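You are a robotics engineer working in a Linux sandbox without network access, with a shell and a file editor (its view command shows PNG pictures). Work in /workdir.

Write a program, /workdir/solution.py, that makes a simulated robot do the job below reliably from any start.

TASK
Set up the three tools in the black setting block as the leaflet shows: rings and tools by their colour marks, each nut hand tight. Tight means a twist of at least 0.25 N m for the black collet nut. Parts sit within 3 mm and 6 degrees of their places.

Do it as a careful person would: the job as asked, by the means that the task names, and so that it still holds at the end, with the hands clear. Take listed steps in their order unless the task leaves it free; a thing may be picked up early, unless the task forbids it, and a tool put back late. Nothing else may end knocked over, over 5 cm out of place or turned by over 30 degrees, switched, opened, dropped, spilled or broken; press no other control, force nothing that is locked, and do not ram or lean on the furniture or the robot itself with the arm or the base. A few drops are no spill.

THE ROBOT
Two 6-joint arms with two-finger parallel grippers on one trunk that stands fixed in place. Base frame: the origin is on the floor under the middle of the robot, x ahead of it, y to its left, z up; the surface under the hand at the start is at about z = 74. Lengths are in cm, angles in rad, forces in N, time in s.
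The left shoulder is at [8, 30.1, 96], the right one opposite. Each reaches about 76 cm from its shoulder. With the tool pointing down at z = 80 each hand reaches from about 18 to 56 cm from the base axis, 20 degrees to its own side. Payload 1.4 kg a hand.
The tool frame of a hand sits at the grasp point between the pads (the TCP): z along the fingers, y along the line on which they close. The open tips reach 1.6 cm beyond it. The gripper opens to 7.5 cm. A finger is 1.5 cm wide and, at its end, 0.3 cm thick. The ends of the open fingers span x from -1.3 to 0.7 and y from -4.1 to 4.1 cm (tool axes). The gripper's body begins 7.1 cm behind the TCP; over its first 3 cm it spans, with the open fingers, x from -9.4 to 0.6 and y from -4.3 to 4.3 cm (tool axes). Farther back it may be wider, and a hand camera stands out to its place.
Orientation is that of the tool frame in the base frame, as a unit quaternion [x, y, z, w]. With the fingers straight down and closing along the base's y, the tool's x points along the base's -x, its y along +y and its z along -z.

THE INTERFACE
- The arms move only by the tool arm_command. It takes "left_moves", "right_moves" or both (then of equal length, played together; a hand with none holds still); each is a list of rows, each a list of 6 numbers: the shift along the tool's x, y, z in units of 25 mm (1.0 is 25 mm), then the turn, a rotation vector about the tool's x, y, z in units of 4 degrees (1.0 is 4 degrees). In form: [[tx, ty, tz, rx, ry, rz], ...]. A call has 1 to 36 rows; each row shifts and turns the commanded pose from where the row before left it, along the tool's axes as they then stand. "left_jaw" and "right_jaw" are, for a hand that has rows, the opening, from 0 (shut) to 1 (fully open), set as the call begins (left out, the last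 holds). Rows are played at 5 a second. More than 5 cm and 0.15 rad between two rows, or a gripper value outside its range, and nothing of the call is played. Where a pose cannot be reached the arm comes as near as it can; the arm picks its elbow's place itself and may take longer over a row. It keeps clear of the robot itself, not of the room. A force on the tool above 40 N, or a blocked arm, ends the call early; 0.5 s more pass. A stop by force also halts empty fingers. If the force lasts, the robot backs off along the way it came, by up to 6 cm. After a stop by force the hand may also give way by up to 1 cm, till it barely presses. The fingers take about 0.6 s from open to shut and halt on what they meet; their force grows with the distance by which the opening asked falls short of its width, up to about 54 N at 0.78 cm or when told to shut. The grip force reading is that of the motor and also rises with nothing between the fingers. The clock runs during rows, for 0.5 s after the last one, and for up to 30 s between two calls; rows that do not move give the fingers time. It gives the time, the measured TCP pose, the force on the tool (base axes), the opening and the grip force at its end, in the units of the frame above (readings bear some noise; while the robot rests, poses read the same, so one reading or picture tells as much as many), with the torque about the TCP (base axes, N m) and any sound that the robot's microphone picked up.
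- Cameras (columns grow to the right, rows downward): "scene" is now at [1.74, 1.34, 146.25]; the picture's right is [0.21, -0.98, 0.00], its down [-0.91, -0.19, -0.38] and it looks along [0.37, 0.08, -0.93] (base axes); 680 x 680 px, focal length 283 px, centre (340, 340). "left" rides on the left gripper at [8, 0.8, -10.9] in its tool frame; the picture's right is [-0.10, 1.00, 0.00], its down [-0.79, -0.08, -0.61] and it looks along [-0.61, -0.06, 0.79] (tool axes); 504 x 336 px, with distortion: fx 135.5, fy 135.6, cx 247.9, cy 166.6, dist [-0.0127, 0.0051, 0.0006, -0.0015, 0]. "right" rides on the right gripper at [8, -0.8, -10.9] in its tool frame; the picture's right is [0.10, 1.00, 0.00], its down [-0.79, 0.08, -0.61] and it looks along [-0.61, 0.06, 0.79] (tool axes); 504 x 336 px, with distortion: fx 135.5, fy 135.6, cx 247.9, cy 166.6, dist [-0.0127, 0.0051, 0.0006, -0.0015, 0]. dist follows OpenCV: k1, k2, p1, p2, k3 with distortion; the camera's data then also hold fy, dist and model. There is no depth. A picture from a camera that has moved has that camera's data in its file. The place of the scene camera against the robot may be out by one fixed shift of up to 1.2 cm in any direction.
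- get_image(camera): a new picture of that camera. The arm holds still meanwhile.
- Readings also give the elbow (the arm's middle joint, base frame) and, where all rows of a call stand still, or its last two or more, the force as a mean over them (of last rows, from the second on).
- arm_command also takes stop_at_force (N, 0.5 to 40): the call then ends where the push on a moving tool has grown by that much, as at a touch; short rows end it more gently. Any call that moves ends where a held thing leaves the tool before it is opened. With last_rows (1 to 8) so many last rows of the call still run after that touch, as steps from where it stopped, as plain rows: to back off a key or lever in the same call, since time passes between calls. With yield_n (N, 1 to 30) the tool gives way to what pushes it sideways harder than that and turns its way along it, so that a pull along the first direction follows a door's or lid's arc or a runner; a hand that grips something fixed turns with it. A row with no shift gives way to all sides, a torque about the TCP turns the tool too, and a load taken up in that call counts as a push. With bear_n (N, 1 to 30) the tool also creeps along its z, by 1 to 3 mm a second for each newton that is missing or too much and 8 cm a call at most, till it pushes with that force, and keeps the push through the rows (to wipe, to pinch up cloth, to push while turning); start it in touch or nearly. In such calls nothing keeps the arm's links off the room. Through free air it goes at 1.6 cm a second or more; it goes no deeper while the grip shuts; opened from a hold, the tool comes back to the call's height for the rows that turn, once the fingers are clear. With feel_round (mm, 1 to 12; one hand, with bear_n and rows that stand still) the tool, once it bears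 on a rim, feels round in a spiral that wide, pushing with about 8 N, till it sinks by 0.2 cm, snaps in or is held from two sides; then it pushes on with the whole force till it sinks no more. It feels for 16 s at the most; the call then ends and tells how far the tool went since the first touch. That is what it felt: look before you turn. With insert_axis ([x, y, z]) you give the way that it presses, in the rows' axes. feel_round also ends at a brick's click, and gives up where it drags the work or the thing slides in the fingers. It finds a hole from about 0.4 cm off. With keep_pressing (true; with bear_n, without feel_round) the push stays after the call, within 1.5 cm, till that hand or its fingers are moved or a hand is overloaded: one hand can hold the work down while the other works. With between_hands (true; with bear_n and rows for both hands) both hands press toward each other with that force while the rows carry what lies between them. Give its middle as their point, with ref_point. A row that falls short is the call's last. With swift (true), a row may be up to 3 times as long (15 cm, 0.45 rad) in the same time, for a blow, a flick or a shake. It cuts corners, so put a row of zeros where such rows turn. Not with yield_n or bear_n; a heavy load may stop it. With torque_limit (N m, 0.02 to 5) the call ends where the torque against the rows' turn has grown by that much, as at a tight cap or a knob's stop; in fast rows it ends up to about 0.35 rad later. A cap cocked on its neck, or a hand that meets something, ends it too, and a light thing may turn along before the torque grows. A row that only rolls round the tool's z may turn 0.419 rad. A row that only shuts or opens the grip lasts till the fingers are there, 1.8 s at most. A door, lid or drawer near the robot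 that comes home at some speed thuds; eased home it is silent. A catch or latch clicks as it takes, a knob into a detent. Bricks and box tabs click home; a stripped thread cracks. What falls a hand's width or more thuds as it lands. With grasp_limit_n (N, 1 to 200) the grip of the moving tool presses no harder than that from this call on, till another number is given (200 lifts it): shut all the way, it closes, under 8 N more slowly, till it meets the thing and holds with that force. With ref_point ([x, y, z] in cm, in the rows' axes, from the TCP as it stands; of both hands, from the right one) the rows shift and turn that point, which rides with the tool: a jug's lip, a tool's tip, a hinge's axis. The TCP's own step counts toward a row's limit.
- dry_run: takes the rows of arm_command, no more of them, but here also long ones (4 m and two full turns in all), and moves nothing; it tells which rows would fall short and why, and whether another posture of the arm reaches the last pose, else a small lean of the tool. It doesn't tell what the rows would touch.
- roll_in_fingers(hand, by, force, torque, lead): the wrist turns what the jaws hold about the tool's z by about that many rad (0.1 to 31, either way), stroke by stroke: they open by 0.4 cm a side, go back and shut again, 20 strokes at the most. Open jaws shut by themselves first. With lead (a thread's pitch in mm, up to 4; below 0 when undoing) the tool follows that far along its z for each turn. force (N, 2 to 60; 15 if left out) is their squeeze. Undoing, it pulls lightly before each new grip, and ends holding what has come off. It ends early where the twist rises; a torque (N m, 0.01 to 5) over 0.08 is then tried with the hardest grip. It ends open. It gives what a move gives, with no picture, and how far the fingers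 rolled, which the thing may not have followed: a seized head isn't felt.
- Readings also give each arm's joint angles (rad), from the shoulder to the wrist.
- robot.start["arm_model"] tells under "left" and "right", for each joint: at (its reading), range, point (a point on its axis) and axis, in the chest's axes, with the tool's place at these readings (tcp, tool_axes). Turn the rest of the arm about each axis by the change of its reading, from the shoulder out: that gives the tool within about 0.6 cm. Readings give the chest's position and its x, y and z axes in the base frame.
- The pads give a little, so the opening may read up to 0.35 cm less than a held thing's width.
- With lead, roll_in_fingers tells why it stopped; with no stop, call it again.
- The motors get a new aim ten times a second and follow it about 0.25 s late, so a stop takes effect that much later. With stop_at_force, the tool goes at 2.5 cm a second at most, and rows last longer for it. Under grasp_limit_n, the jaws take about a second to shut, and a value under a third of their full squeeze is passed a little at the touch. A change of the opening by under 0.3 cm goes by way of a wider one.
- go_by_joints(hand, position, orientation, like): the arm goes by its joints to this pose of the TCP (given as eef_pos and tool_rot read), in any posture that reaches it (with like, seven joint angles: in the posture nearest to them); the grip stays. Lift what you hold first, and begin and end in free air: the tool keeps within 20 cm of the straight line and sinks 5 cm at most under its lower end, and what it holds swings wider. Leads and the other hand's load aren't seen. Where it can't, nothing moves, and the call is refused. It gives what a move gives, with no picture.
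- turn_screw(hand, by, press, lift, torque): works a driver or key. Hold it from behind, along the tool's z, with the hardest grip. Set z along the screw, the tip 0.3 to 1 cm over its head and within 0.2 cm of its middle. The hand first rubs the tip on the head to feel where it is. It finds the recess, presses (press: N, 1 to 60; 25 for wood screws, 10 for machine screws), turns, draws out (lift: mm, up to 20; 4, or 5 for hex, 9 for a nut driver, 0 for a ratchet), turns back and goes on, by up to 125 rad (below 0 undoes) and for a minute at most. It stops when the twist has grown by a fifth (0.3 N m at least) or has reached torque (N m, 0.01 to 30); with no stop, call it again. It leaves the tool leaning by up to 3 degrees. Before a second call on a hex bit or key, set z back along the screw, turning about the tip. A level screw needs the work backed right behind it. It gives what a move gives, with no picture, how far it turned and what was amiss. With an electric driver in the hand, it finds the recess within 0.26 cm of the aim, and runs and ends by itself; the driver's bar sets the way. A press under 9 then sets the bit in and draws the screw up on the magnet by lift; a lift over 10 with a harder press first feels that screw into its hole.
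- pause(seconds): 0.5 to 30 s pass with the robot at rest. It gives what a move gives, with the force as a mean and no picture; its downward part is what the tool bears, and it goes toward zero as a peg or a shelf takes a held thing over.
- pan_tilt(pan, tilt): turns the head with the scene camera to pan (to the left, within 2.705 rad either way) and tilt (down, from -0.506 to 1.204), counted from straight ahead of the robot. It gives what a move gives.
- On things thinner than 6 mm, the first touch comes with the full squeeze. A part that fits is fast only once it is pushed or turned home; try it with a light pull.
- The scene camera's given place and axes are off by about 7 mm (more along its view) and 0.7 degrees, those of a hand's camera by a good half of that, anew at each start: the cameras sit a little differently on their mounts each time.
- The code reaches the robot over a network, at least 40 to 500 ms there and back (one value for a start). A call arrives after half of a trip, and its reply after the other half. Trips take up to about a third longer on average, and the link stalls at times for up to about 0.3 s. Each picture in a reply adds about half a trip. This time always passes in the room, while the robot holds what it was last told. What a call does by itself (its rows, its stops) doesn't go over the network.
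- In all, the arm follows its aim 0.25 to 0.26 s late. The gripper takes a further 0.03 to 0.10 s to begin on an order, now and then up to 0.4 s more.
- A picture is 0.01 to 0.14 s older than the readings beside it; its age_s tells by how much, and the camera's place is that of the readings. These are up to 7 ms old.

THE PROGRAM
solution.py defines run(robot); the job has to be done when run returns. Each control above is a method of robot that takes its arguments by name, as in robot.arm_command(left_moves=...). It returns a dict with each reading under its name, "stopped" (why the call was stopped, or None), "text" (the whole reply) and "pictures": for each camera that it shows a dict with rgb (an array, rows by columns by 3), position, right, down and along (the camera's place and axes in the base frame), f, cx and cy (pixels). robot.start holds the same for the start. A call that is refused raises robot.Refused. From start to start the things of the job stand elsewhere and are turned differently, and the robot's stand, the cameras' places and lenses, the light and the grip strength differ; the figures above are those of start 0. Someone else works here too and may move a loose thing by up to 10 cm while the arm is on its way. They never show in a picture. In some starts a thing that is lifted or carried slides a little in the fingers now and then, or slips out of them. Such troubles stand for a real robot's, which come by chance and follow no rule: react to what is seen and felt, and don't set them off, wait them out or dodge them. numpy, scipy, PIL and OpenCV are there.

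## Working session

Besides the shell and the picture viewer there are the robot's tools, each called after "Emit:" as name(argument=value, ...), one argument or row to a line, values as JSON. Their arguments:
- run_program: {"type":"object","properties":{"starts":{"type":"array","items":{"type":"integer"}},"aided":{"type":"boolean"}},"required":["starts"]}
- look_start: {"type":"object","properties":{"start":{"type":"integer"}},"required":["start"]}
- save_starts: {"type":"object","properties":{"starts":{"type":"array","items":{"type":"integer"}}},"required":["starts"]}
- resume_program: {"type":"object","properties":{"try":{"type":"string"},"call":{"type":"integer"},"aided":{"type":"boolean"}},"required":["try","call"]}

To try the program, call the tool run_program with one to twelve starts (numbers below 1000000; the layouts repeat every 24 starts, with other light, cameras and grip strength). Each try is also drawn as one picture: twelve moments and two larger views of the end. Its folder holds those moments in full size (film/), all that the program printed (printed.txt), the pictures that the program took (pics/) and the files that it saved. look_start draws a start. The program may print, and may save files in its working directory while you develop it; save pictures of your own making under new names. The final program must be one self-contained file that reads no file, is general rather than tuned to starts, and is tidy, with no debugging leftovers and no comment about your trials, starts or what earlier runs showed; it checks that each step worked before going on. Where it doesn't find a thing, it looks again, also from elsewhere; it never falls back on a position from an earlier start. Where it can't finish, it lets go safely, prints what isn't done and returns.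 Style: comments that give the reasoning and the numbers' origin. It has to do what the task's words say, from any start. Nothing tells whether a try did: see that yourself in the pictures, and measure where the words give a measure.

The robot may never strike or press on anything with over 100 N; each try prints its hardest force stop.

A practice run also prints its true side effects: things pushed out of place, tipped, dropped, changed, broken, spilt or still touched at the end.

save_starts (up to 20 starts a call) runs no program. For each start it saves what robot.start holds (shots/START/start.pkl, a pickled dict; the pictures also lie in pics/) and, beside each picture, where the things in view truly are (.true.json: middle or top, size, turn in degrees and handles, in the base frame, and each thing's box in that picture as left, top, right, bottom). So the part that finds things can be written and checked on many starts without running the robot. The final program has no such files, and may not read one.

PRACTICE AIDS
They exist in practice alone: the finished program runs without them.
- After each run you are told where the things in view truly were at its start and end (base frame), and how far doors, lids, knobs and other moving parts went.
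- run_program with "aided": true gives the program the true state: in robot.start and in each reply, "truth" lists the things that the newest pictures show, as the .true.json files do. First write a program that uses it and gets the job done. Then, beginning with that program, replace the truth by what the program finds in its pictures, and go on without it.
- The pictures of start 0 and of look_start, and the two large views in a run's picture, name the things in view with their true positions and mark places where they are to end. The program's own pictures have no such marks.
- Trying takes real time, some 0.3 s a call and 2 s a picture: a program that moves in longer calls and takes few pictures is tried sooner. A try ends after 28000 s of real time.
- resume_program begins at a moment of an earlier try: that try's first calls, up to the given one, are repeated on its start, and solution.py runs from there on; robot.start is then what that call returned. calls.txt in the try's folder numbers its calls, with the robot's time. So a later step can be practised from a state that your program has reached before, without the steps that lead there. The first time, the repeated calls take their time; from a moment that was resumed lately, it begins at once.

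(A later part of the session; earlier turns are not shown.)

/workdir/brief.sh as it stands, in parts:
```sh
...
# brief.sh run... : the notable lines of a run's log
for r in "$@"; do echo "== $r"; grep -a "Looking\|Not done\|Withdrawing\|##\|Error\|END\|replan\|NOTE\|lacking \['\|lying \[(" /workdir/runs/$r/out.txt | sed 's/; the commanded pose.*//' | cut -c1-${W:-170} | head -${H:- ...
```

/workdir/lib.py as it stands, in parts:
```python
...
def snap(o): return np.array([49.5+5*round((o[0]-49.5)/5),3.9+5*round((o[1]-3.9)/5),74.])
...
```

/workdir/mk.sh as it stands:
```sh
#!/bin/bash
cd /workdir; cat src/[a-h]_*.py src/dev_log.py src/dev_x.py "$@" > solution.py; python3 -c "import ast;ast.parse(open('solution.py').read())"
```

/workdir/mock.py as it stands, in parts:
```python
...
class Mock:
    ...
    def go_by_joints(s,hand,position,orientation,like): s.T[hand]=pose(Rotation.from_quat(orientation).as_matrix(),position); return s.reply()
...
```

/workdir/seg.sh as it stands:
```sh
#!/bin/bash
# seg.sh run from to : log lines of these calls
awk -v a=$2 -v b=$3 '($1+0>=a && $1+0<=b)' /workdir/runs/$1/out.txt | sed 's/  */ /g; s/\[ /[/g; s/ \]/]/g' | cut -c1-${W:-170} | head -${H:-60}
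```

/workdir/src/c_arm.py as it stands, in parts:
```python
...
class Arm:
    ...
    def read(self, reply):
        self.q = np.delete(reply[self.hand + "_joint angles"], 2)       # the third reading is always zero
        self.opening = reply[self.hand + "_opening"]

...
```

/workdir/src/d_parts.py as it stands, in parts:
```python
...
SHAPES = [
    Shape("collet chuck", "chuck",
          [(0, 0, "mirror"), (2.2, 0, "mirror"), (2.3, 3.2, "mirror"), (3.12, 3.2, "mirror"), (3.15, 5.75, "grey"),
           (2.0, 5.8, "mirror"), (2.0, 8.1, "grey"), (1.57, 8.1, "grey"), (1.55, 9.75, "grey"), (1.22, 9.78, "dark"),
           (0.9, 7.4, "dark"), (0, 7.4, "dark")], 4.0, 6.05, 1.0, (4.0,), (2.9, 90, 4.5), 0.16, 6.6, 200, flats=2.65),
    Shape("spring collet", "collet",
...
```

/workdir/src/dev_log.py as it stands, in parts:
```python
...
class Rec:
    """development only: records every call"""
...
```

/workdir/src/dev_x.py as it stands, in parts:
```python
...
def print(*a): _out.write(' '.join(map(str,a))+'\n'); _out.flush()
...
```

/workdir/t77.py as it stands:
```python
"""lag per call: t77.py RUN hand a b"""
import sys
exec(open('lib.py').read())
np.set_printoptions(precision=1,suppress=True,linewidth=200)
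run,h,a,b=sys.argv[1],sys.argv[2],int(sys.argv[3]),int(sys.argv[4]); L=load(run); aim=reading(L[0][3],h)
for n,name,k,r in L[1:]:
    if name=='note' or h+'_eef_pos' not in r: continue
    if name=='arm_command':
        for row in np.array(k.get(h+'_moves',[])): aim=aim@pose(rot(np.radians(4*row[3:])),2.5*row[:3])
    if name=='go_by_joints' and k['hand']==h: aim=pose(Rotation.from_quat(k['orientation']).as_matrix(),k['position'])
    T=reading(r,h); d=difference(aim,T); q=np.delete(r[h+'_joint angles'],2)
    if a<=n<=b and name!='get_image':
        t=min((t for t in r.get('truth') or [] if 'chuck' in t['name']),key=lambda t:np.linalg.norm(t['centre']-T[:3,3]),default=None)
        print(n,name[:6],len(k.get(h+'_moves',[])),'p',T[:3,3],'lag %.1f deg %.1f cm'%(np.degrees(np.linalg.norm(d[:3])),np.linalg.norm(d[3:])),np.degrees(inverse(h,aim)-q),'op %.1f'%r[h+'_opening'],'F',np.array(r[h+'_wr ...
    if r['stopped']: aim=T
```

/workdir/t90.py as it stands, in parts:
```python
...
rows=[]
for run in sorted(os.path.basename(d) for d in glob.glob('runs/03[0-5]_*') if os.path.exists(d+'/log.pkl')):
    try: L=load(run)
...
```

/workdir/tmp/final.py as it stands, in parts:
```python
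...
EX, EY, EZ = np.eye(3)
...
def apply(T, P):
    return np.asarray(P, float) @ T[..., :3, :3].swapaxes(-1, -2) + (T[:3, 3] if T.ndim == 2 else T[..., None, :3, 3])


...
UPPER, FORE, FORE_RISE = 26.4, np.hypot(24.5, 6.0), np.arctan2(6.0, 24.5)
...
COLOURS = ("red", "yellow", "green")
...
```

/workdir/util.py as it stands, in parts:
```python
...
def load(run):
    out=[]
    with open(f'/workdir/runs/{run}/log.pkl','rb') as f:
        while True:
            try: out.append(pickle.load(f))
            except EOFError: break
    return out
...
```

Emit:
run_program(
  starts=[223,255,212,231,183,199,180],
  aided=true,
)

```text
start 223: the program ran to its end; ended at 313 s after 139 calls; force stops 0; side effects: none; picture: runs/037_start223/film.png
truly, at the start (base frame, cm): bare collet chuck middle [56.2, 30.4, 78.9], turned -19.0 degrees; red marker ring middle [40.2, 25.2, 74.7], turned 62.0 degrees; spring collet middle [47.4, 5.6, 75.7], turned 158.0 degrees; twist drill middle [66.8, -32.5, 80.2], turned -22.0 degrees; bare collet chuck middle [69.8, 31.2, 78.9], turned 155.0 degrees; yellow marker ring middle [51.8, 17.7, 74.7], turned -19.0 degrees; spring collet middle [56.3, -38.9, 75.7], turned -148.0 degrees; countersink middle [48.1, -29.2, 78.3], turned -152.0 degrees; bare collet chuck middle [74.6, 42.4, 78.9], turned 179.0 degrees; green marker ring middle [43.5, 41.4, 74.7], turned -60.0 degrees; spring collet middle [47.7, -7.3, 75.7], turned 178.0 degrees; edge finder middle [68.8, -27.4, 80.1], turned -22.0 degrees; black collet nut middle [40.1, 7.6, 75.2], turned -170.0 degrees; black collet nut middle [41.7, -6.2, 75.2], turned -160.0 degrees; black collet nut middle [44.9, -22.5, 75.2], turned 49.0 degrees; aluminium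 gripper finger middle [43.9, 50.9, 77.1], turned -90.0 degrees
truly, at the end (base frame, cm): bare collet chuck middle [59.4, 3.9, 79.9], turned -90.0 degrees; red marker ring middle [40.2, 25.2, 74.7], turned 62.0 degrees; spring collet middle [47.4, 5.6, 75.7], turned 158.0 degrees; twist drill middle [66.8, -32.5, 80.2], turned -22.0 degrees; bare collet chuck middle [59.4, 13.9, 79.9], turned 90.0 degrees; yellow marker ring middle [51.8, 17.7, 74.7], turned -19.0 degrees; spring collet middle [56.3, -38.9, 75.7], turned -148.0 degrees; countersink middle [48.1, -29.2, 78.3], turned -152.0 degrees; bare collet chuck middle [59.4, -6.1, 79.9], turned 91.0 degrees; green marker ring middle [43.5, 41.4, 74.7], turned -60.0 degrees; spring collet middle [47.7, -7.3, 75.7], turned 178.0 degrees; edge finder middle [68.8, -27.4, 80.1], turned -22.0 degrees; black collet nut middle [40.1, 7.6, 75.2], turned -170.0 degrees; black collet nut middle [41.7, -6.2, 75.2], turned -160.0 degrees; black collet nut middle [44.9, -22.5, 75.2], turned 49.0 degrees; aluminium gripper finger middle [43.9, 57.9, 77.1], turned -90.0 degrees
CRASH

start 255: the program ran to its end; ended at 301 s after 163 calls; force stops 0; side effects: none; picture: runs/037_start255/film.png
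truly, at the start (base frame, cm): bare collet chuck middle [47.7, 28.7, 78.9], turned 103.0 degrees; red marker ring middle [43.4, 18.9, 74.7], turned -93.0 degrees; spring collet middle [42.8, -26.2, 75.7], turned -127.0 degrees; twist drill middle [65.9, -29.6, 80.2], turned 0.0 degrees; bare collet chuck middle [48.7, -5.6, 78.9], turned -172.0 degrees; yellow marker ring middle [52.0, 20.8, 74.7], turned 91.0 degrees; spring collet middle [50.2, -12.8, 75.7], turned 153.0 degrees; countersink middle [72.5, -31.3, 78.3], turned -79.0 degrees; bare collet chuck middle [68.3, 8.3, 78.9], turned -95.0 degrees; green marker ring middle [51.6, 38.0, 74.7], turned 21.0 degrees; spring collet middle [46.7, -37.4, 75.7], turned -53.0 degrees; edge finder middle [65.9, -24.1, 80.1], turned 0.0 degrees; black collet nut middle [44.6, 3.0, 75.2], turned -155.0 degrees; black collet nut middle [40.8, -10.1, 75.2], turned 62.0 degrees; black collet nut middle [43.8, -18.2, 75.2], turned -171.0 degrees; brass bush middle [43.9, -54.1, 75.0], turned -90.0 degrees
truly, at the end (base frame, cm): bare collet chuck middle [59.4, 3.9, 79.9], turned 89.0 degrees; red marker ring middle [43.4, 18.9, 74.7], turned -93.0 degrees; spring collet middle [42.8, -26.2, 75.7], turned -127.0 degrees; twist drill middle [65.9, -29.6, 80.2], turned 0.0 degrees; bare collet chuck middle [59.4, -6.1, 79.9], turned -92.0 degrees; yellow marker ring middle [52.0, 20.8, 74.7], turned 91.0 degrees; spring collet middle [50.2, -12.8, 75.7], turned 153.0 degrees; countersink middle [72.5, -31.3, 78.3], turned -79.0 degrees; bare collet chuck middle [59.4, 13.9, 79.9], turned -90.0 degrees; green marker ring middle [51.6, 38.0, 74.7], turned 21.0 degrees; spring collet middle [46.7, -37.4, 75.7], turned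 -53.0 degrees; edge finder middle [65.9, -24.1, 80.1], turned 0.0 degrees; black collet nut middle [44.6, 3.0, 75.2], turned -155.0 degrees; black collet nut middle [40.8, -10.1, 75.2], turned 62.0 degrees; black collet nut middle [43.8, -18.2, 75.2], turned -171.0 degrees; aluminium gripper finger middle [43.9, 57.9, 77.1], turned -90.0 degrees
CRASH

start 212: the program ran to its end; ended at 336 s after 167 calls; force stops 0; side effects: none; picture: runs/037_start212/film.png
truly, at the start (base frame, cm): bare collet chuck middle [38.1, 36.1, 78.9], turned -106.0 degrees; red marker ring middle [38.2, 18.9, 74.7], turned 84.0 degrees; spring collet middle [33.4, -9.3, 75.7], turned 159.0 degrees; twist drill middle [62.7, -26.5, 80.2], turned -5.0 degrees; bare collet chuck middle [49.0, 29.1, 78.9], turned -171.0 degrees; yellow marker ring middle [45.1, 9.1, 74.7], turned -122.0 degrees; spring collet middle [45.4, -21.0, 75.7], turned -168.0 degrees; countersink middle [62.4, -1.1, 78.3], turned -80.0 degrees; bare collet chuck middle [60.5, 24.3, 78.9], turned 54.0 degrees; green marker ring middle [41.2, 27.3, 74.7], turned -1.0 degrees; spring collet middle [69.8, -27.1, 75.7], turned 74.0 degrees; edge finder middle [63.2, -21.0, 80.1], turned -5.0 degrees; black collet nut middle [45.8, -10.1, 75.2], turned 3.0 degrees; black collet nut middle [37.3, -16.0, 75.2], turned -150.0 degrees; black collet nut middle [41.4, -38.9, 75.2], turned -84.0 degrees; square flange middle [42.9, -50.1, 74.8], turned -95.0 degrees
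truly, at the end (base frame, cm): bare collet chuck middle [54.4, 8.9, 79.9], turned -91.0 degrees; red marker ring middle [38.2, 18.9, 74.7], turned 84.0 degrees; spring collet middle [33.4, -9.3, 75.7], turned 159.0 degrees; twist drill middle [62.7, -26.5, 80.2], turned -5.0 degrees; bare collet chuck middle [54.4, -11.2, 79.9], turned 93.0 degrees; yellow marker ring middle [45.1, 9.1, 74.7], turned -122.0 degrees; spring collet middle [45.4, -21.0, 75.7], turned -168.0 degrees; countersink middle [41.9, -0.2, 78.3], turned -70.0 degrees; bare collet chuck middle [54.4, -1.1, 79.9], turned 89.0 degrees; green marker ring middle [41.2, 27.3, 74.7], turned -1.0 degrees; spring collet middle [69.8, -27.1, 75.7], turned 74.0 degrees; edge finder middle [63.2, -21.0, 80.1], turned -5.0 degrees; black collet nut middle [45.8, -10.1, 75.2], turned 3.0 degrees; black collet nut middle [37.3, -16.0, 75.2], turned -150.0 degrees; black collet nut middle [41.4, -38.9, 75.2], turned -84.0 degrees; aluminium gripper finger middle [38.9, 52.9, 77.1], turned -90.0 degrees
CRASH

start 231: the program ran to its end; ended at 489 s after 231 calls; force stops 0; side effects: none; picture: runs/037_start231/film.png
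truly, at the start (base frame, cm): bare collet chuck middle [47.7, 28.7, 78.9], turned 103.0 degrees; red marker ring middle [43.4, 18.9, 74.7], turned -93.0 degrees; spring collet middle [42.8, -26.2, 75.7], turned -127.0 degrees; twist drill middle [65.9, -29.6, 80.2], turned 0.0 degrees; bare collet chuck middle [48.7, -5.6, 78.9], turned -172.0 degrees; yellow marker ring middle [52.0, 20.8, 74.7], turned 91.0 degrees; spring collet middle [50.2, -12.8, 75.7], turned 153.0 degrees; countersink middle [72.5, -31.3, 78.3], turned -79.0 degrees; bare collet chuck middle [68.3, 8.3, 78.9], turned -95.0 degrees; green marker ring middle [51.6, 38.0, 74.7], turned 21.0 degrees; spring collet middle [46.7, -37.4, 75.7], turned -53.0 degrees; edge finder middle [65.9, -24.1, 80.1], turned 0.0 degrees; black collet nut middle [44.6, 3.0, 75.2], turned -155.0 degrees; black collet nut middle [40.8, -10.1, 75.2], turned 62.0 degrees; black collet nut middle [43.8, -18.2, 75.2], turned -171.0 degrees; brass bush middle [43.9, -54.1, 75.0], turned -90.0 degrees
truly, at the end (base frame, cm): bare collet chuck middle [59.4, 13.9, 79.9], turned 93.0 degrees; red marker ring middle [43.4, 18.9, 74.7], turned -93.0 degrees; spring collet middle [42.8, -26.2, 75.7], turned -127.0 degrees; twist drill middle [65.9, -29.6, 80.2], turned 0.0 degrees; bare collet chuck middle [59.4, -6.1, 79.9], turned -89.0 degrees; yellow marker ring middle [52.0, 20.8, 74.7], turned 91.0 degrees; spring collet middle [50.2, -12.8, 75.7], turned 153.0 degrees; countersink middle [72.5, -31.3, 78.3], turned -79.0 degrees; bare collet chuck middle [59.4, 3.9, 79.9], turned -91.0 degrees; green marker ring middle [51.6, 38.0, 74.7], turned 21.0 degrees; spring collet middle [46.7, -37.4, 75.7], turned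 -53.0 degrees; edge finder middle [65.9, -24.1, 80.1], turned 0.0 degrees; black collet nut middle [44.6, 3.0, 75.2], turned -155.0 degrees; black collet nut middle [40.8, -10.1, 75.2], turned 62.0 degrees; black collet nut middle [43.8, -18.2, 75.2], turned -171.0 degrees; aluminium gripper finger middle [43.9, 57.9, 77.1], turned -90.0 degrees
CRASH

start 183: the program ran to its end; ended at 268 s after 123 calls; force stops 0; side effects: none; picture: runs/037_start183/film.png
truly, at the start (base frame, cm): bare collet chuck middle [47.7, 28.7, 78.9], turned 103.0 degrees; red marker ring middle [43.4, 18.9, 74.7], turned -93.0 degrees; spring collet middle [42.8, -26.2, 75.7], turned -127.0 degrees; twist drill middle [65.9, -29.6, 80.2], turned 0.0 degrees; bare collet chuck middle [48.7, -5.6, 78.9], turned -172.0 degrees; yellow marker ring middle [52.0, 20.8, 74.7], turned 91.0 degrees; spring collet middle [50.2, -12.8, 75.7], turned 153.0 degrees; countersink middle [72.5, -31.3, 78.3], turned -79.0 degrees; bare collet chuck middle [68.3, 8.3, 78.9], turned -95.0 degrees; green marker ring middle [51.6, 38.0, 74.7], turned 21.0 degrees; spring collet middle [46.7, -37.4, 75.7], turned -53.0 degrees; edge finder middle [65.9, -24.1, 80.1], turned 0.0 degrees; black collet nut middle [44.6, 3.0, 75.2], turned -155.0 degrees; black collet nut middle [40.8, -10.1, 75.2], turned 62.0 degrees; black collet nut middle [43.8, -18.2, 75.2], turned -171.0 degrees; brass bush middle [43.9, -54.1, 75.0], turned -90.0 degrees
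truly, at the end (base frame, cm): bare collet chuck middle [59.4, 3.9, 79.9], turned 90.0 degrees; red marker ring middle [43.4, 18.9, 74.7], turned -93.0 degrees; spring collet middle [42.8, -26.2, 75.7], turned -127.0 degrees; twist drill middle [65.9, -29.6, 80.2], turned 0.0 degrees; bare collet chuck middle [59.4, -6.1, 79.9], turned 89.0 degrees; yellow marker ring middle [52.0, 20.8, 74.7], turned 91.0 degrees; spring collet middle [50.2, -12.8, 75.7], turned 153.0 degrees; countersink middle [72.5, -31.3, 78.3], turned -79.0 degrees; bare collet chuck middle [59.4, 13.9, 79.9], turned -90.0 degrees; green marker ring middle [51.6, 38.0, 74.7], turned 21.0 degrees; spring collet middle [46.7, -37.4, 75.7], turned -53.0 degrees; edge finder middle [65.9, -24.1, 80.1], turned 0.0 degrees; black collet nut middle [44.6, 3.0, 75.2], turned -155.0 degrees; black collet nut middle [40.8, -10.1, 75.2], turned 62.0 degrees; black collet nut middle [43.8, -18.2, 75.2], turned -171.0 degrees; aluminium gripper finger middle [43.9, 57.9, 77.1], turned -90.0 degrees
CRASH

start 199: the program ran to its end; ended at 346 s after 154 calls; force stops 0; side effects: none; picture: runs/037_start199/film.png
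truly, at the start (base frame, cm): bare collet chuck middle [56.2, 30.4, 78.9], turned -19.0 degrees; red marker ring middle [40.2, 25.2, 74.7], turned 62.0 degrees; spring collet middle [47.4, 5.6, 75.7], turned 158.0 degrees; twist drill middle [66.8, -32.5, 80.2], turned -22.0 degrees; bare collet chuck middle [69.8, 31.2, 78.9], turned 155.0 degrees; yellow marker ring middle [51.8, 17.7, 74.7], turned -19.0 degrees; spring collet middle [56.3, -38.9, 75.7], turned -148.0 degrees; countersink middle [48.1, -29.2, 78.3], turned -152.0 degrees; bare collet chuck middle [74.6, 42.4, 78.9], turned 179.0 degrees; green marker ring middle [43.5, 41.4, 74.7], turned -60.0 degrees; spring collet middle [47.7, -7.3, 75.7], turned 178.0 degrees; edge finder middle [68.8, -27.4, 80.1], turned -22.0 degrees; black collet nut middle [40.1, 7.6, 75.2], turned -170.0 degrees; black collet nut middle [41.7, -6.2, 75.2], turned -160.0 degrees; black collet nut middle [44.9, -22.5, 75.2], turned 49.0 degrees; brass bush middle [43.9, -54.1, 75.0], turned -90.0 degrees
truly, at the end (base frame, cm): bare collet chuck middle [59.4, 13.9, 79.9], turned -91.0 degrees; red marker ring middle [40.2, 25.2, 74.7], turned 62.0 degrees; spring collet middle [47.4, 5.6, 75.7], turned 158.0 degrees; twist drill middle [66.8, -32.5, 80.2], turned -22.0 degrees; bare collet chuck middle [59.4, -6.1, 79.9], turned 93.0 degrees; yellow marker ring middle [51.8, 17.7, 74.7], turned -19.0 degrees; spring collet middle [56.3, -38.9, 75.7], turned -148.0 degrees; countersink middle [48.1, -29.2, 78.3], turned -152.0 degrees; bare collet chuck middle [59.4, 3.9, 79.9], turned 90.0 degrees; green marker ring middle [43.5, 41.4, 74.7], turned -60.0 degrees; spring collet middle [47.7, -7.3, 75.7], turned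 178.0 degrees; edge finder middle [68.8, -27.4, 80.1], turned -22.0 degrees; black collet nut middle [40.1, 7.6, 75.2], turned -170.0 degrees; black collet nut middle [41.7, -6.2, 75.2], turned -160.0 degrees; black collet nut middle [44.9, -22.5, 75.2], turned 49.0 degrees; aluminium gripper finger middle [43.9, 57.9, 77.1], turned -90.0 degrees
CRASH

start 180: the program ran to its end; ended at 258 s after 109 calls; force stops 0; side effects: none; picture: runs/037_start180/film.png
truly, at the start (base frame, cm): bare collet chuck middle [51.7, 31.6, 78.9], turned -29.0 degrees; red marker ring middle [41.0, 26.5, 74.7], turned -106.0 degrees; spring collet middle [68.6, 6.8, 75.7], turned -138.0 degrees; twist drill middle [67.9, -21.6, 80.2], turned 4.0 degrees; bare collet chuck middle [75.2, 37.3, 78.9], turned 19.0 degrees; yellow marker ring middle [50.7, 15.5, 74.7], turned -135.0 degrees; spring collet middle [47.9, -19.3, 75.7], turned 9.0 degrees; countersink middle [50.3, -31.2, 78.3], turned 10.0 degrees; bare collet chuck middle [60.2, 50.2, 78.9], turned 11.0 degrees; green marker ring middle [49.1, 41.8, 74.7], turned -114.0 degrees; spring collet middle [48.3, 6.3, 75.7], turned -135.0 degrees; edge finder middle [67.5, -16.1, 80.1], turned 4.0 degrees; black collet nut middle [41.4, 4.7, 75.2], turned -166.0 degrees; black collet nut middle [40.8, -5.9, 75.2], turned -164.0 degrees; black collet nut middle [39.4, -20.0, 75.2], turned 99.0 degrees; brass bush middle [43.9, -49.1, 75.0], turned -90.0 degrees
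truly, at the end (base frame, cm): bare collet chuck middle [59.4, -1.1, 79.9], turned -91.0 degrees; red marker ring middle [41.0, 26.5, 74.7], turned -106.0 degrees; spring collet middle [47.0, -0.3, 75.7], turned -168.0 degrees; twist drill middle [67.9, -21.6, 80.2], turned 4.0 degrees; bare collet chuck middle [59.4, 18.9, 79.9], turned -89.0 degrees; yellow marker ring middle [50.7, 15.5, 74.7], turned -135.0 degrees; spring collet middle [47.9, -19.3, 75.7], turned 9.0 degrees; countersink middle [50.3, -31.2, 78.3], turned 10.0 degrees; bare collet chuck middle [59.4, 8.9, 79.9], turned -87.0 degrees; green marker ring middle [49.1, 41.8, 74.7], turned -114.0 degrees; spring collet middle [48.3, 6.3, 75.7], turned -135.0 degrees; edge finder middle [67.5, -16.1, 80.1], turned 4.0 degrees; black collet nut middle [41.4, 4.7, 75.2], turned -166.0 degrees; black collet nut middle [40.8, -5.9, 75.2], turned -164.0 degrees; black collet nut middle [39.4, -20.0, 75.2], turned 99.0 degrees; aluminium gripper finger middle [43.9, 62.9, 77.1], turned -90.0 degrees
CRASH
```

```bash
cd /workdir; for s in 223 255 212 231 183 199 180; do echo == $s; grep -a "FETCH\|Looking\|##\|NOTE" runs/037_start$s/out.txt | sed 's/  */ /g; s/; the commanded.*//' | cut -c1-130; done; sed -i "s#runs/03\[0-5\]_\*#runs/'+sys.argv[1]+'_*#; s/\[:28\]/[:10]/" t90.py; python t90.py 037
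```

```text
== 223
 23 37.0 FETCH collet chuck [56.31 29.02 74. ] left lean 39 head 21 cost 0.4 -> yellow 
 50 105.1 FETCH collet chuck [69.92 29.79 74. ] left lean 45 head -7 cost 0.8 -> red 
 98 204.5 FETCH collet chuck [74.73 40.95 74. ] left lean 60 head 28 cost 8.5 -> [49.2 -2.2] 
 115 248.4 FETCH collet chuck [49.2 -2.2 74. ] right lean 36 head 90 cost 0.5 -> green 
== 255
 23 28.7 FETCH collet chuck [67.2 7.06 74. ] left lean 54 head -7 cost 7.1 -> red 
Looking again: the left hand has met something
Looking again: the left hand has met something
Looking again: the left hand has met something
 68 112.6 FETCH collet chuck [66.35 7.46 74. ] left lean 54 head -18 cost 4.2 -> red 
 91 161.2 FETCH collet chuck [46.73 27.42 74. ] left lean 45 head -7 cost 0.5 -> yellow 
Looking again: the collet chuck isn't where it was seen
 119 201.1 FETCH collet chuck [47.69 -6.91 74. ] right lean 39 head -42 cost 0.7 -> green 
 140 248.6 FETCH collet chuck [39.87 28.87 74. ] left lean 45 head -31 cost 1.1 -> yellow 
== 212
 23 33.1 FETCH countersink [62.77 -0.99 74. ] right lean 45 head 30 cost 5.3 -> [42.4 -0.2] 
 37 71.6 FETCH collet chuck [38.5 36.11 74. ] left lean 25 head -34 cost 0.1 -> red 
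 58 121.5 FETCH collet chuck [60.89 24.33 74. ] left lean 33 head -48 cost 0.3 -> yellow 
Looking again: the collet chuck has slipped from the fingers
Looking again: stopped in row 2 (left hand): the held thing left the tool
 90 173.0 FETCH collet chuck [60. 24.38 74. ] left lean 33 head -41 cost 0.3 -> yellow 
Looking again: the collet chuck isn't where it was seen
 119 229.2 FETCH collet chuck [64.34 33.11 74. ] left lean 36 head -31 cost 0.4 -> yellow 
 137 272.6 FETCH collet chuck [49.3 29.09 74. ] left lean 42 head 50 cost 5.2 -> green 
== 231
 23 35.4 FETCH collet chuck [66.62 7.62 74. ] left lean 54 head -15 cost 6.8 -> red 
 69 136.9 NOTE lower failed
 100 192.9 NOTE lower failed
Looking again: the collet chuck doesn't go home
 126 240.1 FETCH collet chuck [67.45 7.56 74. ] left lean 60 head -3 cost 15.2 -> [45.2 46.2] 
Looking again: stopped in row 2 (left hand): the held thing left the tool
 157 317.0 FETCH collet chuck [65.86 8.54 74. ] left lean 54 head -6 cost 5.6 -> yellow 
 177 366.1 FETCH collet chuck [46.13 27.99 74. ] left lean 36 head -6 cost 0.2 -> red 
 205 422.0 FETCH collet chuck [47.12 -6.35 74. ] right lean 39 head -32 cost 0.7 -> green 
== 183
 23 35.1 FETCH collet chuck [66.62 8.76 74. ] left lean 54 head -14 cost 7.1 -> red 
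 48 98.7 FETCH collet chuck [46.18 29.17 74. ] left lean 42 head -9 cost 0.5 -> yellow 
 70 143.5 FETCH collet chuck [47.14 -5.09 74. ] right lean 36 head -40 cost 0.6 -> green 
Looking again: the collet chuck isn't where it was seen
 100 205.3 FETCH collet chuck [41.79 -1.76 74. ] right lean 36 head 101 cost 0.6 -> green 
== 199
 23 34.5 FETCH collet chuck [55.08 29.64 74. ] left lean 30 head 31 cost 0.2 -> red 
 45 93.7 FETCH collet chuck [68.68 30.4 74. ] left lean 42 head 21 cost 3.1 -> yellow 
Looking again: the collet chuck isn't where it was seen
 73 145.0 FETCH collet chuck [73.96 33.75 74. ] left lean 57 head 0 cost 7.7 -> [48. -1.4] 
 89 191.2 FETCH collet chuck [48. -1.4 74. ] right lean 36 head 90 cost 0.5 -> green 
 114 250.1 FETCH collet chuck [73.5 41.51 74. ] left lean 60 head -2 cost 7.5 -> [52.4 31.8] 
 131 293.9 FETCH collet chuck [52.4 31.8 74. ] left lean 36 head 0 cost 0.3 -> yellow 
== 180
 23 40.2 FETCH spring collet [67.69 6.58 74. ] left lean 51 head -10 cost 16.6 -> [46. -0.6] 
 40 91.6 FETCH collet chuck [59.17 49.78 74. ] left lean 39 head 52 cost 0.5 -> yellow 
 57 132.3 FETCH collet chuck [50.73 31.26 74. ] left lean 42 head 30 cost 0.8 -> green 
 79 182.7 FETCH collet chuck [74.06 36.94 74. ] left lean 63 head 30 cost 4.0 -> red 
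26
037_start231 l 101 lag 15.0 pred 9.7 sum 10.0 lean 43 [68.   9.3 83.3] 
037_start231 l 172 lag 11.3 pred 9.9 sum 10.3 lean 47 [60.   4.7 82.7] 
037_start212 l 160 lag 11.2 pred 10.0 sum 10.2 lean 45 [ 53.9 -11.6  84.5] 
037_start183 l 43 lag 11.2 pred 9.9 sum 10.2 lean 48 [59.7 14.8 83.4] 
037_start255 l 77 lag 11.1 pred 9.6 sum 9.9 lean 45 [60.  14.7 86. ] 
037_start180 l 67 lag 10.3 pred 9.2 sum 9.3 lean 41 [59.3 -1.  86.5] 
037_start199 l 143 lag 10.3 pred 8.7 sum 8.8 lean 38 [59.3  3.2 87.2] 
037_start183 l 58 lag 10.1 pred 8.2 sum 8.5 lean 35 [60.   5.3 85.5] 
037_start231 l 192 lag 9.8 pred 6.8 sum 7.0 lean 28 [59.5 14.6 85. ] 
037_start255 l 154 lag 9.6 pred 8.3 sum 9.1 lean 37 [59.8  5.  83. ] 
6 5 lag-pred mean 1.0 max 3.0
7 6 lag-pred mean 0.5 max 1.0
8 8 lag-pred mean 0.7 max 1.8
9 6 lag-pred mean 2.0 max 5.3
10 1 lag-pred mean -0.9 max -0.9
```

```bash
cd /workdir; H=14 ./seg.sh 037_start255 23 52; python t77.py 037_start255 left 24 50
```

```text
 23 28.7 SURVEY origin [58.4 2.6 74.] lacking [] lying [] cpu 10 mem 368
 23 28.7 FETCH collet chuck [67.2 7.06 74.] left lean 54 head -7 cost 7.1 -> red 
 27 49.5 locate share 0.39 [-0.91 0.19 -0.24] [0.51 -0. 0.17]
 27 49.5 seen score 0.94 moved [-0.34 -0.35 0.] true-est [0.44 0.29 0.01] tilt 0/0 dyaw -1
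 29 52.0 seen score 1.67 moved [-0.07 -0.09 0.] true-est [0.17 0.03 0.01] tilt 0/0 dyaw 0
 31 56.6 at grasp [-0.38 -0.04 -0.58]
 32 58.5 crept 1 [-0.06 0.03 -0.15]
 34 61.6 lifted op 3.96 true-est [1.62 -0.4 2.11] tilt 2/5 dyaw -0
 37 66.7 WITHDRAW head pan, tilt: [0.002, 0.998] []
 40 71.8 WITHDRAW head pan, tilt: [0.002, 0.998] []
 47 83.0 WITHDRAW head pan, tilt: [0.002, 0.998] []
 50 91.2 locate share 0.89 [0.13 -0.83 0.73] [0.32 0.35 0.18]
24 arm_co 0 p [48.8 48.3 99.3] lag 1.0 deg 0.8 cm [-0.3 -0.8 -0.4  0.3 -0.3 -0.4] op 7.5 F [ 0.2 -0.3 -1.8] ([47.7, 28.7, 78.9], 0) 
25 arm_co 23 p [68.7  9.3 85.9] lag 1.3 deg 1.4 cm [ 0.1  0.9  0.9 -0.5  0.4  0.2] op 6.0 F [ 0.9 -0.5  0.8] ([68.3, 8.3, 78.9], 0) 
26 arm_co 7 p [67.8  9.5 83.8] lag 0.7 deg 0.8 cm [-0.3  0.7  0.1 -0.2 -0.3 -0.5] op 6.0 F [-3.2  0.3  0.8] ([68.3, 8.3, 78.9], 0) 
28 arm_co 7 p [65.5 10.5 89.9] lag 1.2 deg 1.5 cm [-0.1 -1.3 -0.2  0.2  0.  -0.3] op 6.0 F [ 5.1 -1.9 -1.5] ([68.3, 8.3, 78.9], 0) 
30 arm_co 7 p [68.1  9.4 84.9] lag 0.6 deg 1.0 cm [-0.1  0.9  0.5 -0.8  0.3 -0.3] op 6.0 F [ 5.7 -1.3  0.7] ([68.3, 8.3, 78.9], 0) 
31 arm_co 7 p [68.9  9.2 79.3] lag 0.4 deg 0.7 cm [-0.1  1.3 -1.1 -0.1  0.3  0.1] op 6.0 F [-5.2  2.2  0.4] ([68.3, 8.3, 78.9], 0) 
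32 arm_co 7 p [69.3  9.4 79.7] lag 0.9 deg 0.9 cm [-0.3  1.8 -2.2  1.2 -0.2 -0.4] op 6.0 F [-4.9  1.6  0.7] ([68.3, 8.3, 78.9], 0) 
33 arm_co 8 p [69.5  9.1 79.6] lag 1.3 deg 1.1 cm [-0.4  0.7  0.2  0.3  0.2 -0.3] op 4.0 F [ 1.9 -2.2  2. ] ([68.3, 8.5, 78.9], 1) 
34 go_by_ 0 p [67.9  9.7 82.3] lag 16.4 deg 11.5 cm [ 0.1 -7.5  0.4 -9.2  0.9  0.1] op 4.0 F [ 5.4 -3.  -9.8] ([68.5, 8.5, 83.6], 2) 
35 arm_co 14 p [63.3 13.8 92.1] lag 1.6 deg 1.2 cm [-0.4  2.1 -1.7 -0.   1.2  0.1] op 4.0 F [-8.7  3.3  1.6] ([57.1, 15.2, 84.1], 3) 
36 go_by_ 0 p [63.5 13.9 92.5] lag 11.2 deg 7.0 cm [-0.1 -2.  -3.3 -5.7  0.7 -0. ] op 4.0 F [-8.2  2.3 -7.2] ([58.4, 14.8, 85.3], 8) 
37 go_by_ 0 p [63.1 14.  92. ] lag 12.1 deg 7.7 cm [-0.1 -2.  -4.  -6.1  0.7 -0. ] op 4.0 F [-5.9  1.3 -8.6] ([60.3, 14.1, 87.8], 4) 
38 arm_co 14 p [67.8  9.8 81.3] lag 15.3 deg 10.1 cm [ 0.3 -4.8 -2.3 -8.4  0.4 -0.4] op 4.0 F [ 9.5 -2.7 -9.1] ([70.7, 7.9, 88.6], 4) 
39 go_by_ 0 p [65.8 10.8 77.9] lag 16.1 deg 10.6 cm [  0.2  -6.9   0.7 -10.    0.9   0.1] op 4.0 F [-2.1  0.2 -6.9] ([70.0, 8.2, 87.9], 6) 
40 go_by_ 0 p [66.5 10.4 79.2] lag 14.0 deg 9.0 cm [  0.   -7.    3.1 -10.1   0.9   0.1] op 4.0 F [ 3.  -1.1 -8.2] ([69.8, 8.3, 87.0], 6) 
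41 arm_co 10 p [68.7  9.3 84.5] lag 13.9 deg 8.9 cm [ 0.3 -4.6 -1.  -8.1  0.5  0.2] op 4.0 F [ 7.2 -1.7 -6.6] ([68.2, 8.8, 88.8], 3) 
42 arm_co 11 p [69.9  8.8 80. ] lag 9.6 deg 5.9 cm [ 0.3 -1.9 -1.7 -6.   0.3  0.1] op 4.0 F [-8.7  3.9 -5.6] ([67.7, 9.0, 79.2], 10) 
43 arm_co 3 p [69.8  8.9 79.9] lag 2.7 deg 1.0 cm [ 0.2  0.2  0.1 -3.1  0.4  0.3] op 4.0 F [-1.1  0.4 -0.5] ([68.1, 8.9, 79.2], 10) 
44 arm_co 3 p [70.2  8.8 80.2] lag 0.2 deg 0.5 cm [ 0.2  1.2 -1.5  0.4  0.3  0.2] op 6.1 F [-6.1  1.9 -0.4] ([67.4, 8.7, 78.9], 0) 
45 arm_co 6 p [71.3  8.2 88.7] lag 1.6 deg 1.2 cm [ 0.2 -0.4  2.   0.1  0.1  0.2] op 6.1 F [ 7.7 -2.   0.1] ([67.4, 8.7, 78.9], 0) 
46 go_by_ 0 p [71.5  8.1 88.3] lag 1.8 deg 1.3 cm [ 0.1 -1.9  2.1 -2.   0.1 -0.1] op 6.1 F [ 7.4 -2.  -1.6] ([67.4, 8.7, 78.9], 0) 
47 go_by_ 0 p [71.5  8.1 87.9] lag 1.9 deg 1.7 cm [ 0.1 -2.5  2.4 -1.9  0.1 -0.1] op 6.1 F [ 7.3 -3.1  0.1] ([67.4, 8.7, 78.9], 0) 
48 arm_co 3 p [71.7  7.9 88.9] lag 2.2 deg 2.0 cm [ 0.2 -0.6 -1.6  0.2  0.3  0.3] op 7.5 F [ 1.5  0.1 -1.4] ([67.4, 8.7, 78.9], 0) 
49 arm_co 32 p [ 40.4  62.1 110. ] lag 1.9 deg 1.7 cm [-0.2 -0.6 -2.   0.7 -0.1 -0.4] op 7.5 F [-0.9 -1.9 -2.6] ([47.7, 28.7, 78.9], 0) 
```

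```bash
cd /workdir; H=26 ./seg.sh 037_start231 23 72; python t77.py 037_start231 left 24 40
```

```text
 23 35.4 SURVEY origin [57.8 3.2 74.] lacking [] lying [] cpu 10 mem 364
 23 35.4 FETCH collet chuck [66.62 7.62 74.] left lean 54 head -15 cost 6.8 -> red 
 27 57.0 locate share 0.50 [-0.59 0.1 -0.3] [-0.11 0.32 -0.34]
 27 57.0 seen score 1.00 moved [-0.44 -0.13 0.] true-est [0.52 0.11 0.01] tilt 0/0 dyaw -1
 29 60.1 seen score 2.22 moved [-0.18 -0.15 0.] true-est [0.26 0.13 0.01] tilt 0/0 dyaw -1
 31 65.2 at grasp [-0.06 0.08 -0.1]
 33 68.8 lifted op 3.90 true-est [1.16 0.11 1.54] tilt 4/6 dyaw -1
 36 74.6 inhand d [0.02 -0. -1.04] true-est [1.22 -0.11 0.67] tilt 16/4 dyaw 1
 41 86.0 crept 4 [0.13 -0.08 0.08]
 42 87.9 down cmd 2.00 foot [0.32 -0.21 3.21] F [-6.8 1.3 -2.8] true-est [1.18 -0.02 0.9] tilt 19/1 dyaw 0
 47 97.8 crept 4 [-0.11 0.04 -0.17]
 48 99.6 down cmd 2.00 foot [0.15 -0.05 3.21] F [-1.8 0.5 -2.6] true-est [1.12 -0.17 0.8] tilt 19/1 dyaw -0
 50 102.8 crept 1 [0.05 0.02 0.2]
 51 104.6 down cmd 2.00 foot [0.9 -0.19 3.41] F [0.2 -0.4 -1.2] true-est [1.12 -0.04 0.8] tilt 18/2 dyaw 1
 53 107.8 crept 1 [0.04 0.01 -0.21]
 54 109.7 down cmd 2.00 foot [0.47 0.25 3.23] F [-2. 0.5 -2.3] true-est [1.11 -0.07 0.78] tilt 17/1 dyaw 1
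 57 115.0 crept 2 [0.04 0.02 -0.]
 58 116.9 down cmd 2.00 foot [0.42 -0.38 3.34] F [-2.7 -0.7 -1.] true-est [1.08 -0.04 0.67] tilt 17/1 dyaw 1
 63 126.8 crept 4 [-0.07 -0.05 -0.05]
 64 128.6 down cmd 2.00 foot [-0.19 0.11 3.08] F [-2.6 -0.4 -3.2] true-est [1.06 -0.03 0.73] tilt 17/1 dyaw 1
 67 134.0 crept 2 [-0.04 0.04 -0.01]
 68 135.8 down cmd 2.00 foot [1.12 -0.22 3.47] F [-2.9 -0.5 -2.3] true-est [1.08 0. 0.75] tilt 17/1 dyaw 1
 69 136.9 NOTE lower failed
 72 141.4 inhand d [0. -0. 0.07] true-est [1.15 -0.11 0.69] tilt 17/1 dyaw 0
24 arm_co 0 p [49.1 47.8 99.2] lag 0.6 deg 0.3 cm [-0.4  0.6 -0.4  0.3 -0.5 -0.2] op 7.5 F [-3.  -1.7 -2.1] ([47.7, 28.7, 78.9], 0) 
25 arm_co 22 p [68.7  9.4 85. ] lag 0.3 deg 0.6 cm [ 0.2  1.  -0.7 -0.4  0.1  0.4] op 6.0 F [-4.3  1.3  0. ] ([68.3, 8.3, 78.9], 0) 
26 arm_co 7 p [68.5  9.2 84.7] lag 1.2 deg 1.2 cm [-0.3  1.2 -0.6  0.4 -0.2 -0.3] op 6.0 F [-8.   2.2  0.7] ([68.3, 8.3, 78.9], 0) 
28 arm_co 7 p [66.4  9.9 90.5] lag 0.9 deg 1.6 cm [-0.3 -0.9 -1.4  1.4 -0.2 -0.2] op 6.0 F [ 6.  -1.8 -0.6] ([68.3, 8.3, 78.9], 0) 
30 arm_co 6 p [69.   9.1 86. ] lag 1.2 deg 1.3 cm [-0.3  1.1 -0.2 -0.1 -0.1  0.3] op 6.0 F [-6.1  1.6  1.3] ([68.3, 8.3, 78.9], 0) 
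31 arm_co 8 p [69.   9.4 79.9] lag 1.1 deg 1.3 cm [-0.3  1.   0.1 -0.4  0.2  0.5] op 6.0 F [-2.5  0.2  1.4] ([68.3, 8.3, 78.9], 0) 
32 arm_co 8 p [69.   9.3 79.8] lag 1.6 deg 1.3 cm [-0.3  1.  -0.2  0.2  0.6  0.4] op 3.9 F [-0.7 -0.8  1.9] ([68.3, 8.4, 78.9], 0) 
33 go_by_ 0 p [67.2  9.6 81.3] lag 17.1 deg 12.1 cm [-0.  -6.5 -2.3 -8.3  0.5  0.4] op 3.9 F [-2.5  0.3 -8.8] ([67.4, 8.8, 81.8], 4) 
34 arm_co 13 p [60.8 14.3 86.9] lag 6.5 deg 4.5 cm [-0.3 -1.8 -2.4 -2.   1.7 -0.8] op 3.9 F [-3.1  0.7 -7.2] ([58.2, 14.3, 82.2], 16) 
35 arm_co 7 p [59.  15.4 85.4] lag 10.2 deg 5.6 cm [-0.3 -1.5 -1.8 -6.8  0.1 -0.7] op 3.9 F [-0.5 -0.7 -5.7] ([59.5, 14.5, 84.4], 16) 
37 arm_co 4 p [59.6 14.9 84.6] lag 11.2 deg 6.2 cm [-0.2 -1.9 -1.5 -7.9  0.2  0. ] op 3.9 F [-0.5  0.  -5.7] ([60.2, 14.0, 83.7], 17) 
38 arm_co 7 p [59.8 15.  84.6] lag 10.6 deg 5.9 cm [-0.2 -1.7 -1.7 -7.3  0.9 -0.4] op 3.9 F [-4.6  0.  -3. ] ([60.4, 14.1, 83.8], 18) 
39 arm_co 7 p [59.9 14.8 84.8] lag 11.2 deg 6.1 cm [-0.1 -1.8 -1.6 -7.8  0.9 -0.2] op 3.9 F [ 0.9 -1.1 -4.8] ([60.5, 13.8, 84.0], 18) 
40 arm_co 7 p [59.9 14.8 84.9] lag 11.3 deg 6.3 cm [-0.2 -1.9 -1.8 -7.7  0.9 -0.3] op 3.9 F [ 1.   0.1 -6. ] ([60.5, 13.8, 84.0], 18) 
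```

```bash
cd /workdir; cat > src/exp17.py <<'E'
def run(robot):
    import lib_dummy
E
cat > src/exp17.py <<'E'
def run(robot):
    robot=Rec(robot); L=[]; f=open('/workdir/runs/037_start255/log.pkl','rb')
    try:
        while True: L.append(_pk.load(f))
    except EOFError: pass
    def show(tag,r):
        t=min((t for t in r['truth'] if 'chuck' in t['name']),key=lambda t:np.linalg.norm(np.subtract(t['centre'],r['left_eef_pos'])))
        print(tag,'%.2f'%r['time'],np.array(r['left_eef_pos']),np.degrees(np.delete(r['left_joint angles'],2)).round(1),t['centre'],t['tilt'],r['stopped'] or '')
    k=[k for n,name,k,r in L if n==34 and name=='go_by_joints'][0]
    show('start',robot.start)
    show('lift',robot.go_by_joints(**k))
    for i in range(36):
        r=robot.get_image(camera='right'); r=robot.get_image(camera='left') if 0 else r
        try: show('',r)
        except Exception as e: print(e,list(r)); break
    for i in range(6): show('p',robot.pause(seconds=.5))
E
./mk.sh src/exp17.py
```

```text
(no output)
```

Emit:
resume_program(
  try="037_start255",
  call=33,
  aided=true,
)

```text
start 255: the program ran to its end; ended at 68 s after 8 calls; force stops 0; side effects: ts chuck2 is still touched; picture: runs/038_start255/film.png
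truly, at the start (base frame, cm): bare collet chuck middle [47.7, 28.7, 78.9], turned 103.0 degrees; red marker ring middle [43.4, 18.9, 74.7], turned -93.0 degrees; spring collet middle [42.8, -26.2, 75.7], turned -127.0 degrees; twist drill middle [65.9, -29.6, 80.2], turned 0.0 degrees; bare collet chuck middle [48.7, -5.6, 78.9], turned -172.0 degrees; yellow marker ring middle [52.0, 20.8, 74.7], turned 91.0 degrees; spring collet middle [50.2, -12.8, 75.7], turned 153.0 degrees; countersink middle [72.5, -31.3, 78.3], turned -79.0 degrees; bare collet chuck middle [68.3, 8.3, 78.9], turned -95.0 degrees; green marker ring middle [51.6, 38.0, 74.7], turned 21.0 degrees; spring collet middle [46.7, -37.4, 75.7], turned -53.0 degrees; edge finder middle [65.9, -24.1, 80.1], turned 0.0 degrees; black collet nut middle [44.6, 3.0, 75.2], turned -155.0 degrees; black collet nut middle [40.8, -10.1, 75.2], turned 62.0 degrees; black collet nut middle [43.8, -18.2, 75.2], turned -171.0 degrees; brass bush middle [43.9, -54.1, 75.0], turned -90.0 degrees
truly, at the end (base frame, cm): bare collet chuck middle [47.7, 28.7, 78.9], turned 103.0 degrees; red marker ring middle [43.4, 18.9, 74.7], turned -93.0 degrees; spring collet middle [42.8, -26.2, 75.7], turned -127.0 degrees; twist drill middle [65.9, -29.6, 80.2], turned 0.0 degrees; bare collet chuck middle [48.7, -5.6, 78.9], turned -172.0 degrees; yellow marker ring middle [52.0, 20.8, 74.7], turned 91.0 degrees; spring collet middle [50.2, -12.8, 75.7], turned 153.0 degrees; countersink middle [72.5, -31.3, 78.3], turned -79.0 degrees; bare collet chuck middle [64.7, 10.0, 83.1], turned -95.0 degrees; green marker ring middle [51.6, 38.0, 74.7], turned 21.0 degrees; spring collet middle [46.7, -37.4, 75.7],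 turned -53.0 degrees; edge finder middle [65.9, -24.1, 80.1], turned 0.0 degrees; black collet nut middle [44.6, 3.0, 75.2], turned -155.0 degrees; black collet nut middle [40.8, -10.1, 75.2], turned 62.0 degrees; black collet nut middle [43.8, -18.2, 75.2], turned -171.0 degrees; tool setting leaflet middle [83.3, 3.9, 87.3], turned -90.0 degrees
```

```bash
cd /workdir; cat runs/038_start255/out.txt | sed 's/  */ /g' | cut -c1-150
```

```text
start 60.70 [69.43 9.1 79.68] [ 20.7 76. 34.7 23.4 102.5 10.1] [68.3, 8.5, 78.9] 1 
lift 61.70 [67.81 9.46 81.76] [ 20.9 78.5 21.8 39.6 102.5 10.3] [68.5, 8.5, 83.1] 2 
'left_eef_pos' ['stopped', 'text', 'taken', 'truth', 'pictures']
p 62.90 [67.64 9.66 82.45] [ 20.8 77.7 21.8 40.7 102.5 10.3] [68.8, 8.3, 88.3] 5 
p 64.00 [68.23 9.43 83.89] [ 20.8 76.6 21.7 39.8 102.5 10.3] [67.3, 9.0, 87.2] 3 
p 65.00 [68.49 9.35 84.09] [ 20.8 76.6 21.6 39.1 102.5 10.3] [64.8, 10.0, 83.0] 3 
p 66.10 [68.93 9.19 84.81] [ 20.8 76.2 21.7 37.9 102.5 10.3] [64.7, 10.0, 83.1] 2 
p 67.20 [68.93 9.19 84.81] [ 20.8 76.2 21.7 37.9 102.5 10.4] [64.7, 10.0, 83.1] 2 
p 68.20 [68.93 9.19 84.81] [ 20.8 76.2 21.8 37.9 102.5 10.4] [64.7, 10.0, 83.1] 2 
```

```bash
cd /workdir; cat > t92.py <<'E'
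"""elbow bend at far lifts vs. how far the held part truly is from the estimate"""
import sys,glob,re
exec(open('lib.py').read())
np.set_printoptions(precision=1,suppress=True,linewidth=200)
NAMES={'collet chuck':'bare collet chuck','collet nut':'black collet nut',**{c+' ring':c+' marker ring' for c in COLOURS}}
SH={s.name:s for s in SHAPES}
rows=[]
for run in sorted(os.path.basename(d) for d in glob.glob('runs/'+sys.argv[1]+'_*') if os.path.exists(d+'/log.pkl')):
    try: L=load(run)
    except Exception as e: continue
    cur=None; last=None; calls=[]
    for n,name,k,r in L[1:]:
        if name!='note':
            if 'left_eef_pos' in r: last=(n,name,k,r); calls.append(last)
            continue
        for h,a in k.get('arms',{}).items():
            if not a['held']:
                if cur and cur['h']==h: rows.append(cur); cur=None
                continue
            r=last[3]; s=SH[a['held']]; off=snap(k['origin'])-k['origin']-(.1,0,0)
            c=apply(a['T']@a['hold'],s.height/2*EZ)+off
            ts=[t for t in r.get('truth') or [] if t['name']==NAMES.get(s.name,s.name)]
            if not cur:
                prev=[x for x in calls[-5:]]
                i=max([j for j,x in enumerate(prev) if x[2].get(h+'_jaw')==0],default=0)
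                cur=dict(run=run,h=h,n=n,name=s.name,bends=[x[3][h+'_joint angles'][3]-FORE_RISE for x in prev[i:i+2]],how=prev[min(i+1,len(prev)-1)][1][:2],d=[],lo=9)
            cur['lo']=min(cur['lo'],a['q'][2]-FORE_RISE)
            if ts and len(cur['d'])<3:
                t=min(ts,key=lambda t:np.linalg.norm(t['centre']-c)); cur['d'].append((np.linalg.norm(t['centre']-c),t['tilt']))
for r in sorted(rows,key=lambda r:min(r['bends']+[r['lo']]))[:32]: print(r['run'][1:3],r['run'][9:],r['h'][0],r['n'],r['name'][-8:],r['how'],'bend %s lo %.2f'%(np.round(r['bends'],2).tolist(),r['lo']),' '.join('%.1f/%d'%x for x in r['d']))
E
timeout 550 python t92.py '03[0-7]'
```

```text
37 255 l 41 et chuck ar bend [1.21, 0.18] lo 0.17 5.2/3 1.3/10 0.9/10
37 231 l 34 et chuck go bend [0.5, 0.36] lo 0.34 4.6/16 1.1/16 1.4/17
33 231 l 32 et chuck go bend [0.46, 0.37] lo 1.19 4.7/4 0.9/3 1.1/2
30 188 r 233 g collet ar bend [0.49, 0.42] lo 0.42 0.1/0 0.1/0 0.2/0
33 212 r 243 g collet ar bend [0.49, 0.44] lo 0.44 0.3/1 0.2/1 0.2/1
37 231 l 166 et chuck go bend [0.57, 0.44] lo 1.04 1.3/2 0.4/1 0.3/1
30 183 r 579 st drill ar bend [1.45, 1.41] lo 0.45 0.1/1 0.1/1 0.2/1
33 223 l 109 et chuck go bend [0.59, 0.51] lo 0.48 0.6/1 0.5/1 0.5/0
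35 255 l 31 et chuck go bend [0.6, 0.5] lo 1.34 0.5/2 0.4/1 0.3/1
30 180 l 34 g collet ar bend [0.52, 0.5] lo 0.50 0.3/1 0.4/1 0.3/1
37 183 l 32 et chuck go bend [0.62, 0.51] lo 1.36 0.5/1 0.4/1 0.6/2
37 255 l 76 et chuck go bend [0.63, 0.53] lo 1.29 0.6/1 0.7/1 0.4/2
37 212 l 144 et chuck go bend [1.74, 1.65] lo 0.53 0.4/1 0.4/1 0.3/0
35 252 l 88 et chuck go bend [0.58, 0.56] lo 0.64 0.5/1 0.5/1 0.5/1
32 214 r 202 g collet ar bend [0.65, 0.56] lo 0.56 0.1/1 0.2/1 0.2/1
32 199 l 88 et chuck go bend [0.61, 0.56] lo 0.70 0.4/1 0.4/1 0.4/0
37 180 l 87 et chuck go bend [0.59, 0.56] lo 0.64 0.5/1 0.5/1 0.5/2
35 252 l 34 g collet ar bend [0.57, 0.56] lo 0.56 0.1/1 0.3/1 0.3/1
32 199 l 182 een ring ar bend [2.03, 2.0] lo 0.56 0.5/0 0.4/0 0.3/0
33 223 l 298 een ring ar bend [2.02, 1.99] lo 0.56 0.2/0 0.3/0 0.2/0
37 223 l 109 et chuck go bend [0.62, 0.57] lo 0.93 0.3/1 0.2/1 0.2/0
32 212 l 283 et chuck ar bend [1.84, 1.76] lo 0.58 0.3/0 1.3/0 1.4/1
33 223 r 650 st drill ar bend [1.45, 1.39] lo 0.58 0.1/1 0.1/1 0.1/0
33 223 l 195 et chuck go bend [0.65, 0.59] lo 0.69 0.5/0 0.5/1 0.5/0
32 199 r 561 st drill ar bend [1.43, 1.38] lo 0.59 0.2/1 0.2/1 0.1/0
32 212 l 409 et chuck go bend [2.02, 1.96] lo 0.60 0.6/1 0.5/1 0.4/1
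30 183 l 31 et chuck go bend [0.66, 0.61] lo 1.26 1.4/18 1.4/17 1.3/17
37 180 l 64 et chuck go bend [1.72, 1.65] lo 0.61 0.4/1 0.4/1 0.3/0
33 235 r 480 st drill ar bend [1.88, 1.83] lo 0.61 0.2/0 0.3/1 0.3/0
37 180 l 33 g collet ar bend [0.64, 0.62] lo 0.62 0.1/2 0.3/2 0.2/2
30 187 r 468 st drill ar bend [1.9, 1.85] lo 0.63 0.2/1 0.4/1 0.2/0
33 235 r 461 ntersink ar bend [0.69, 0.64] lo 0.64 0.6/1 0.5/0 0.5/0
```

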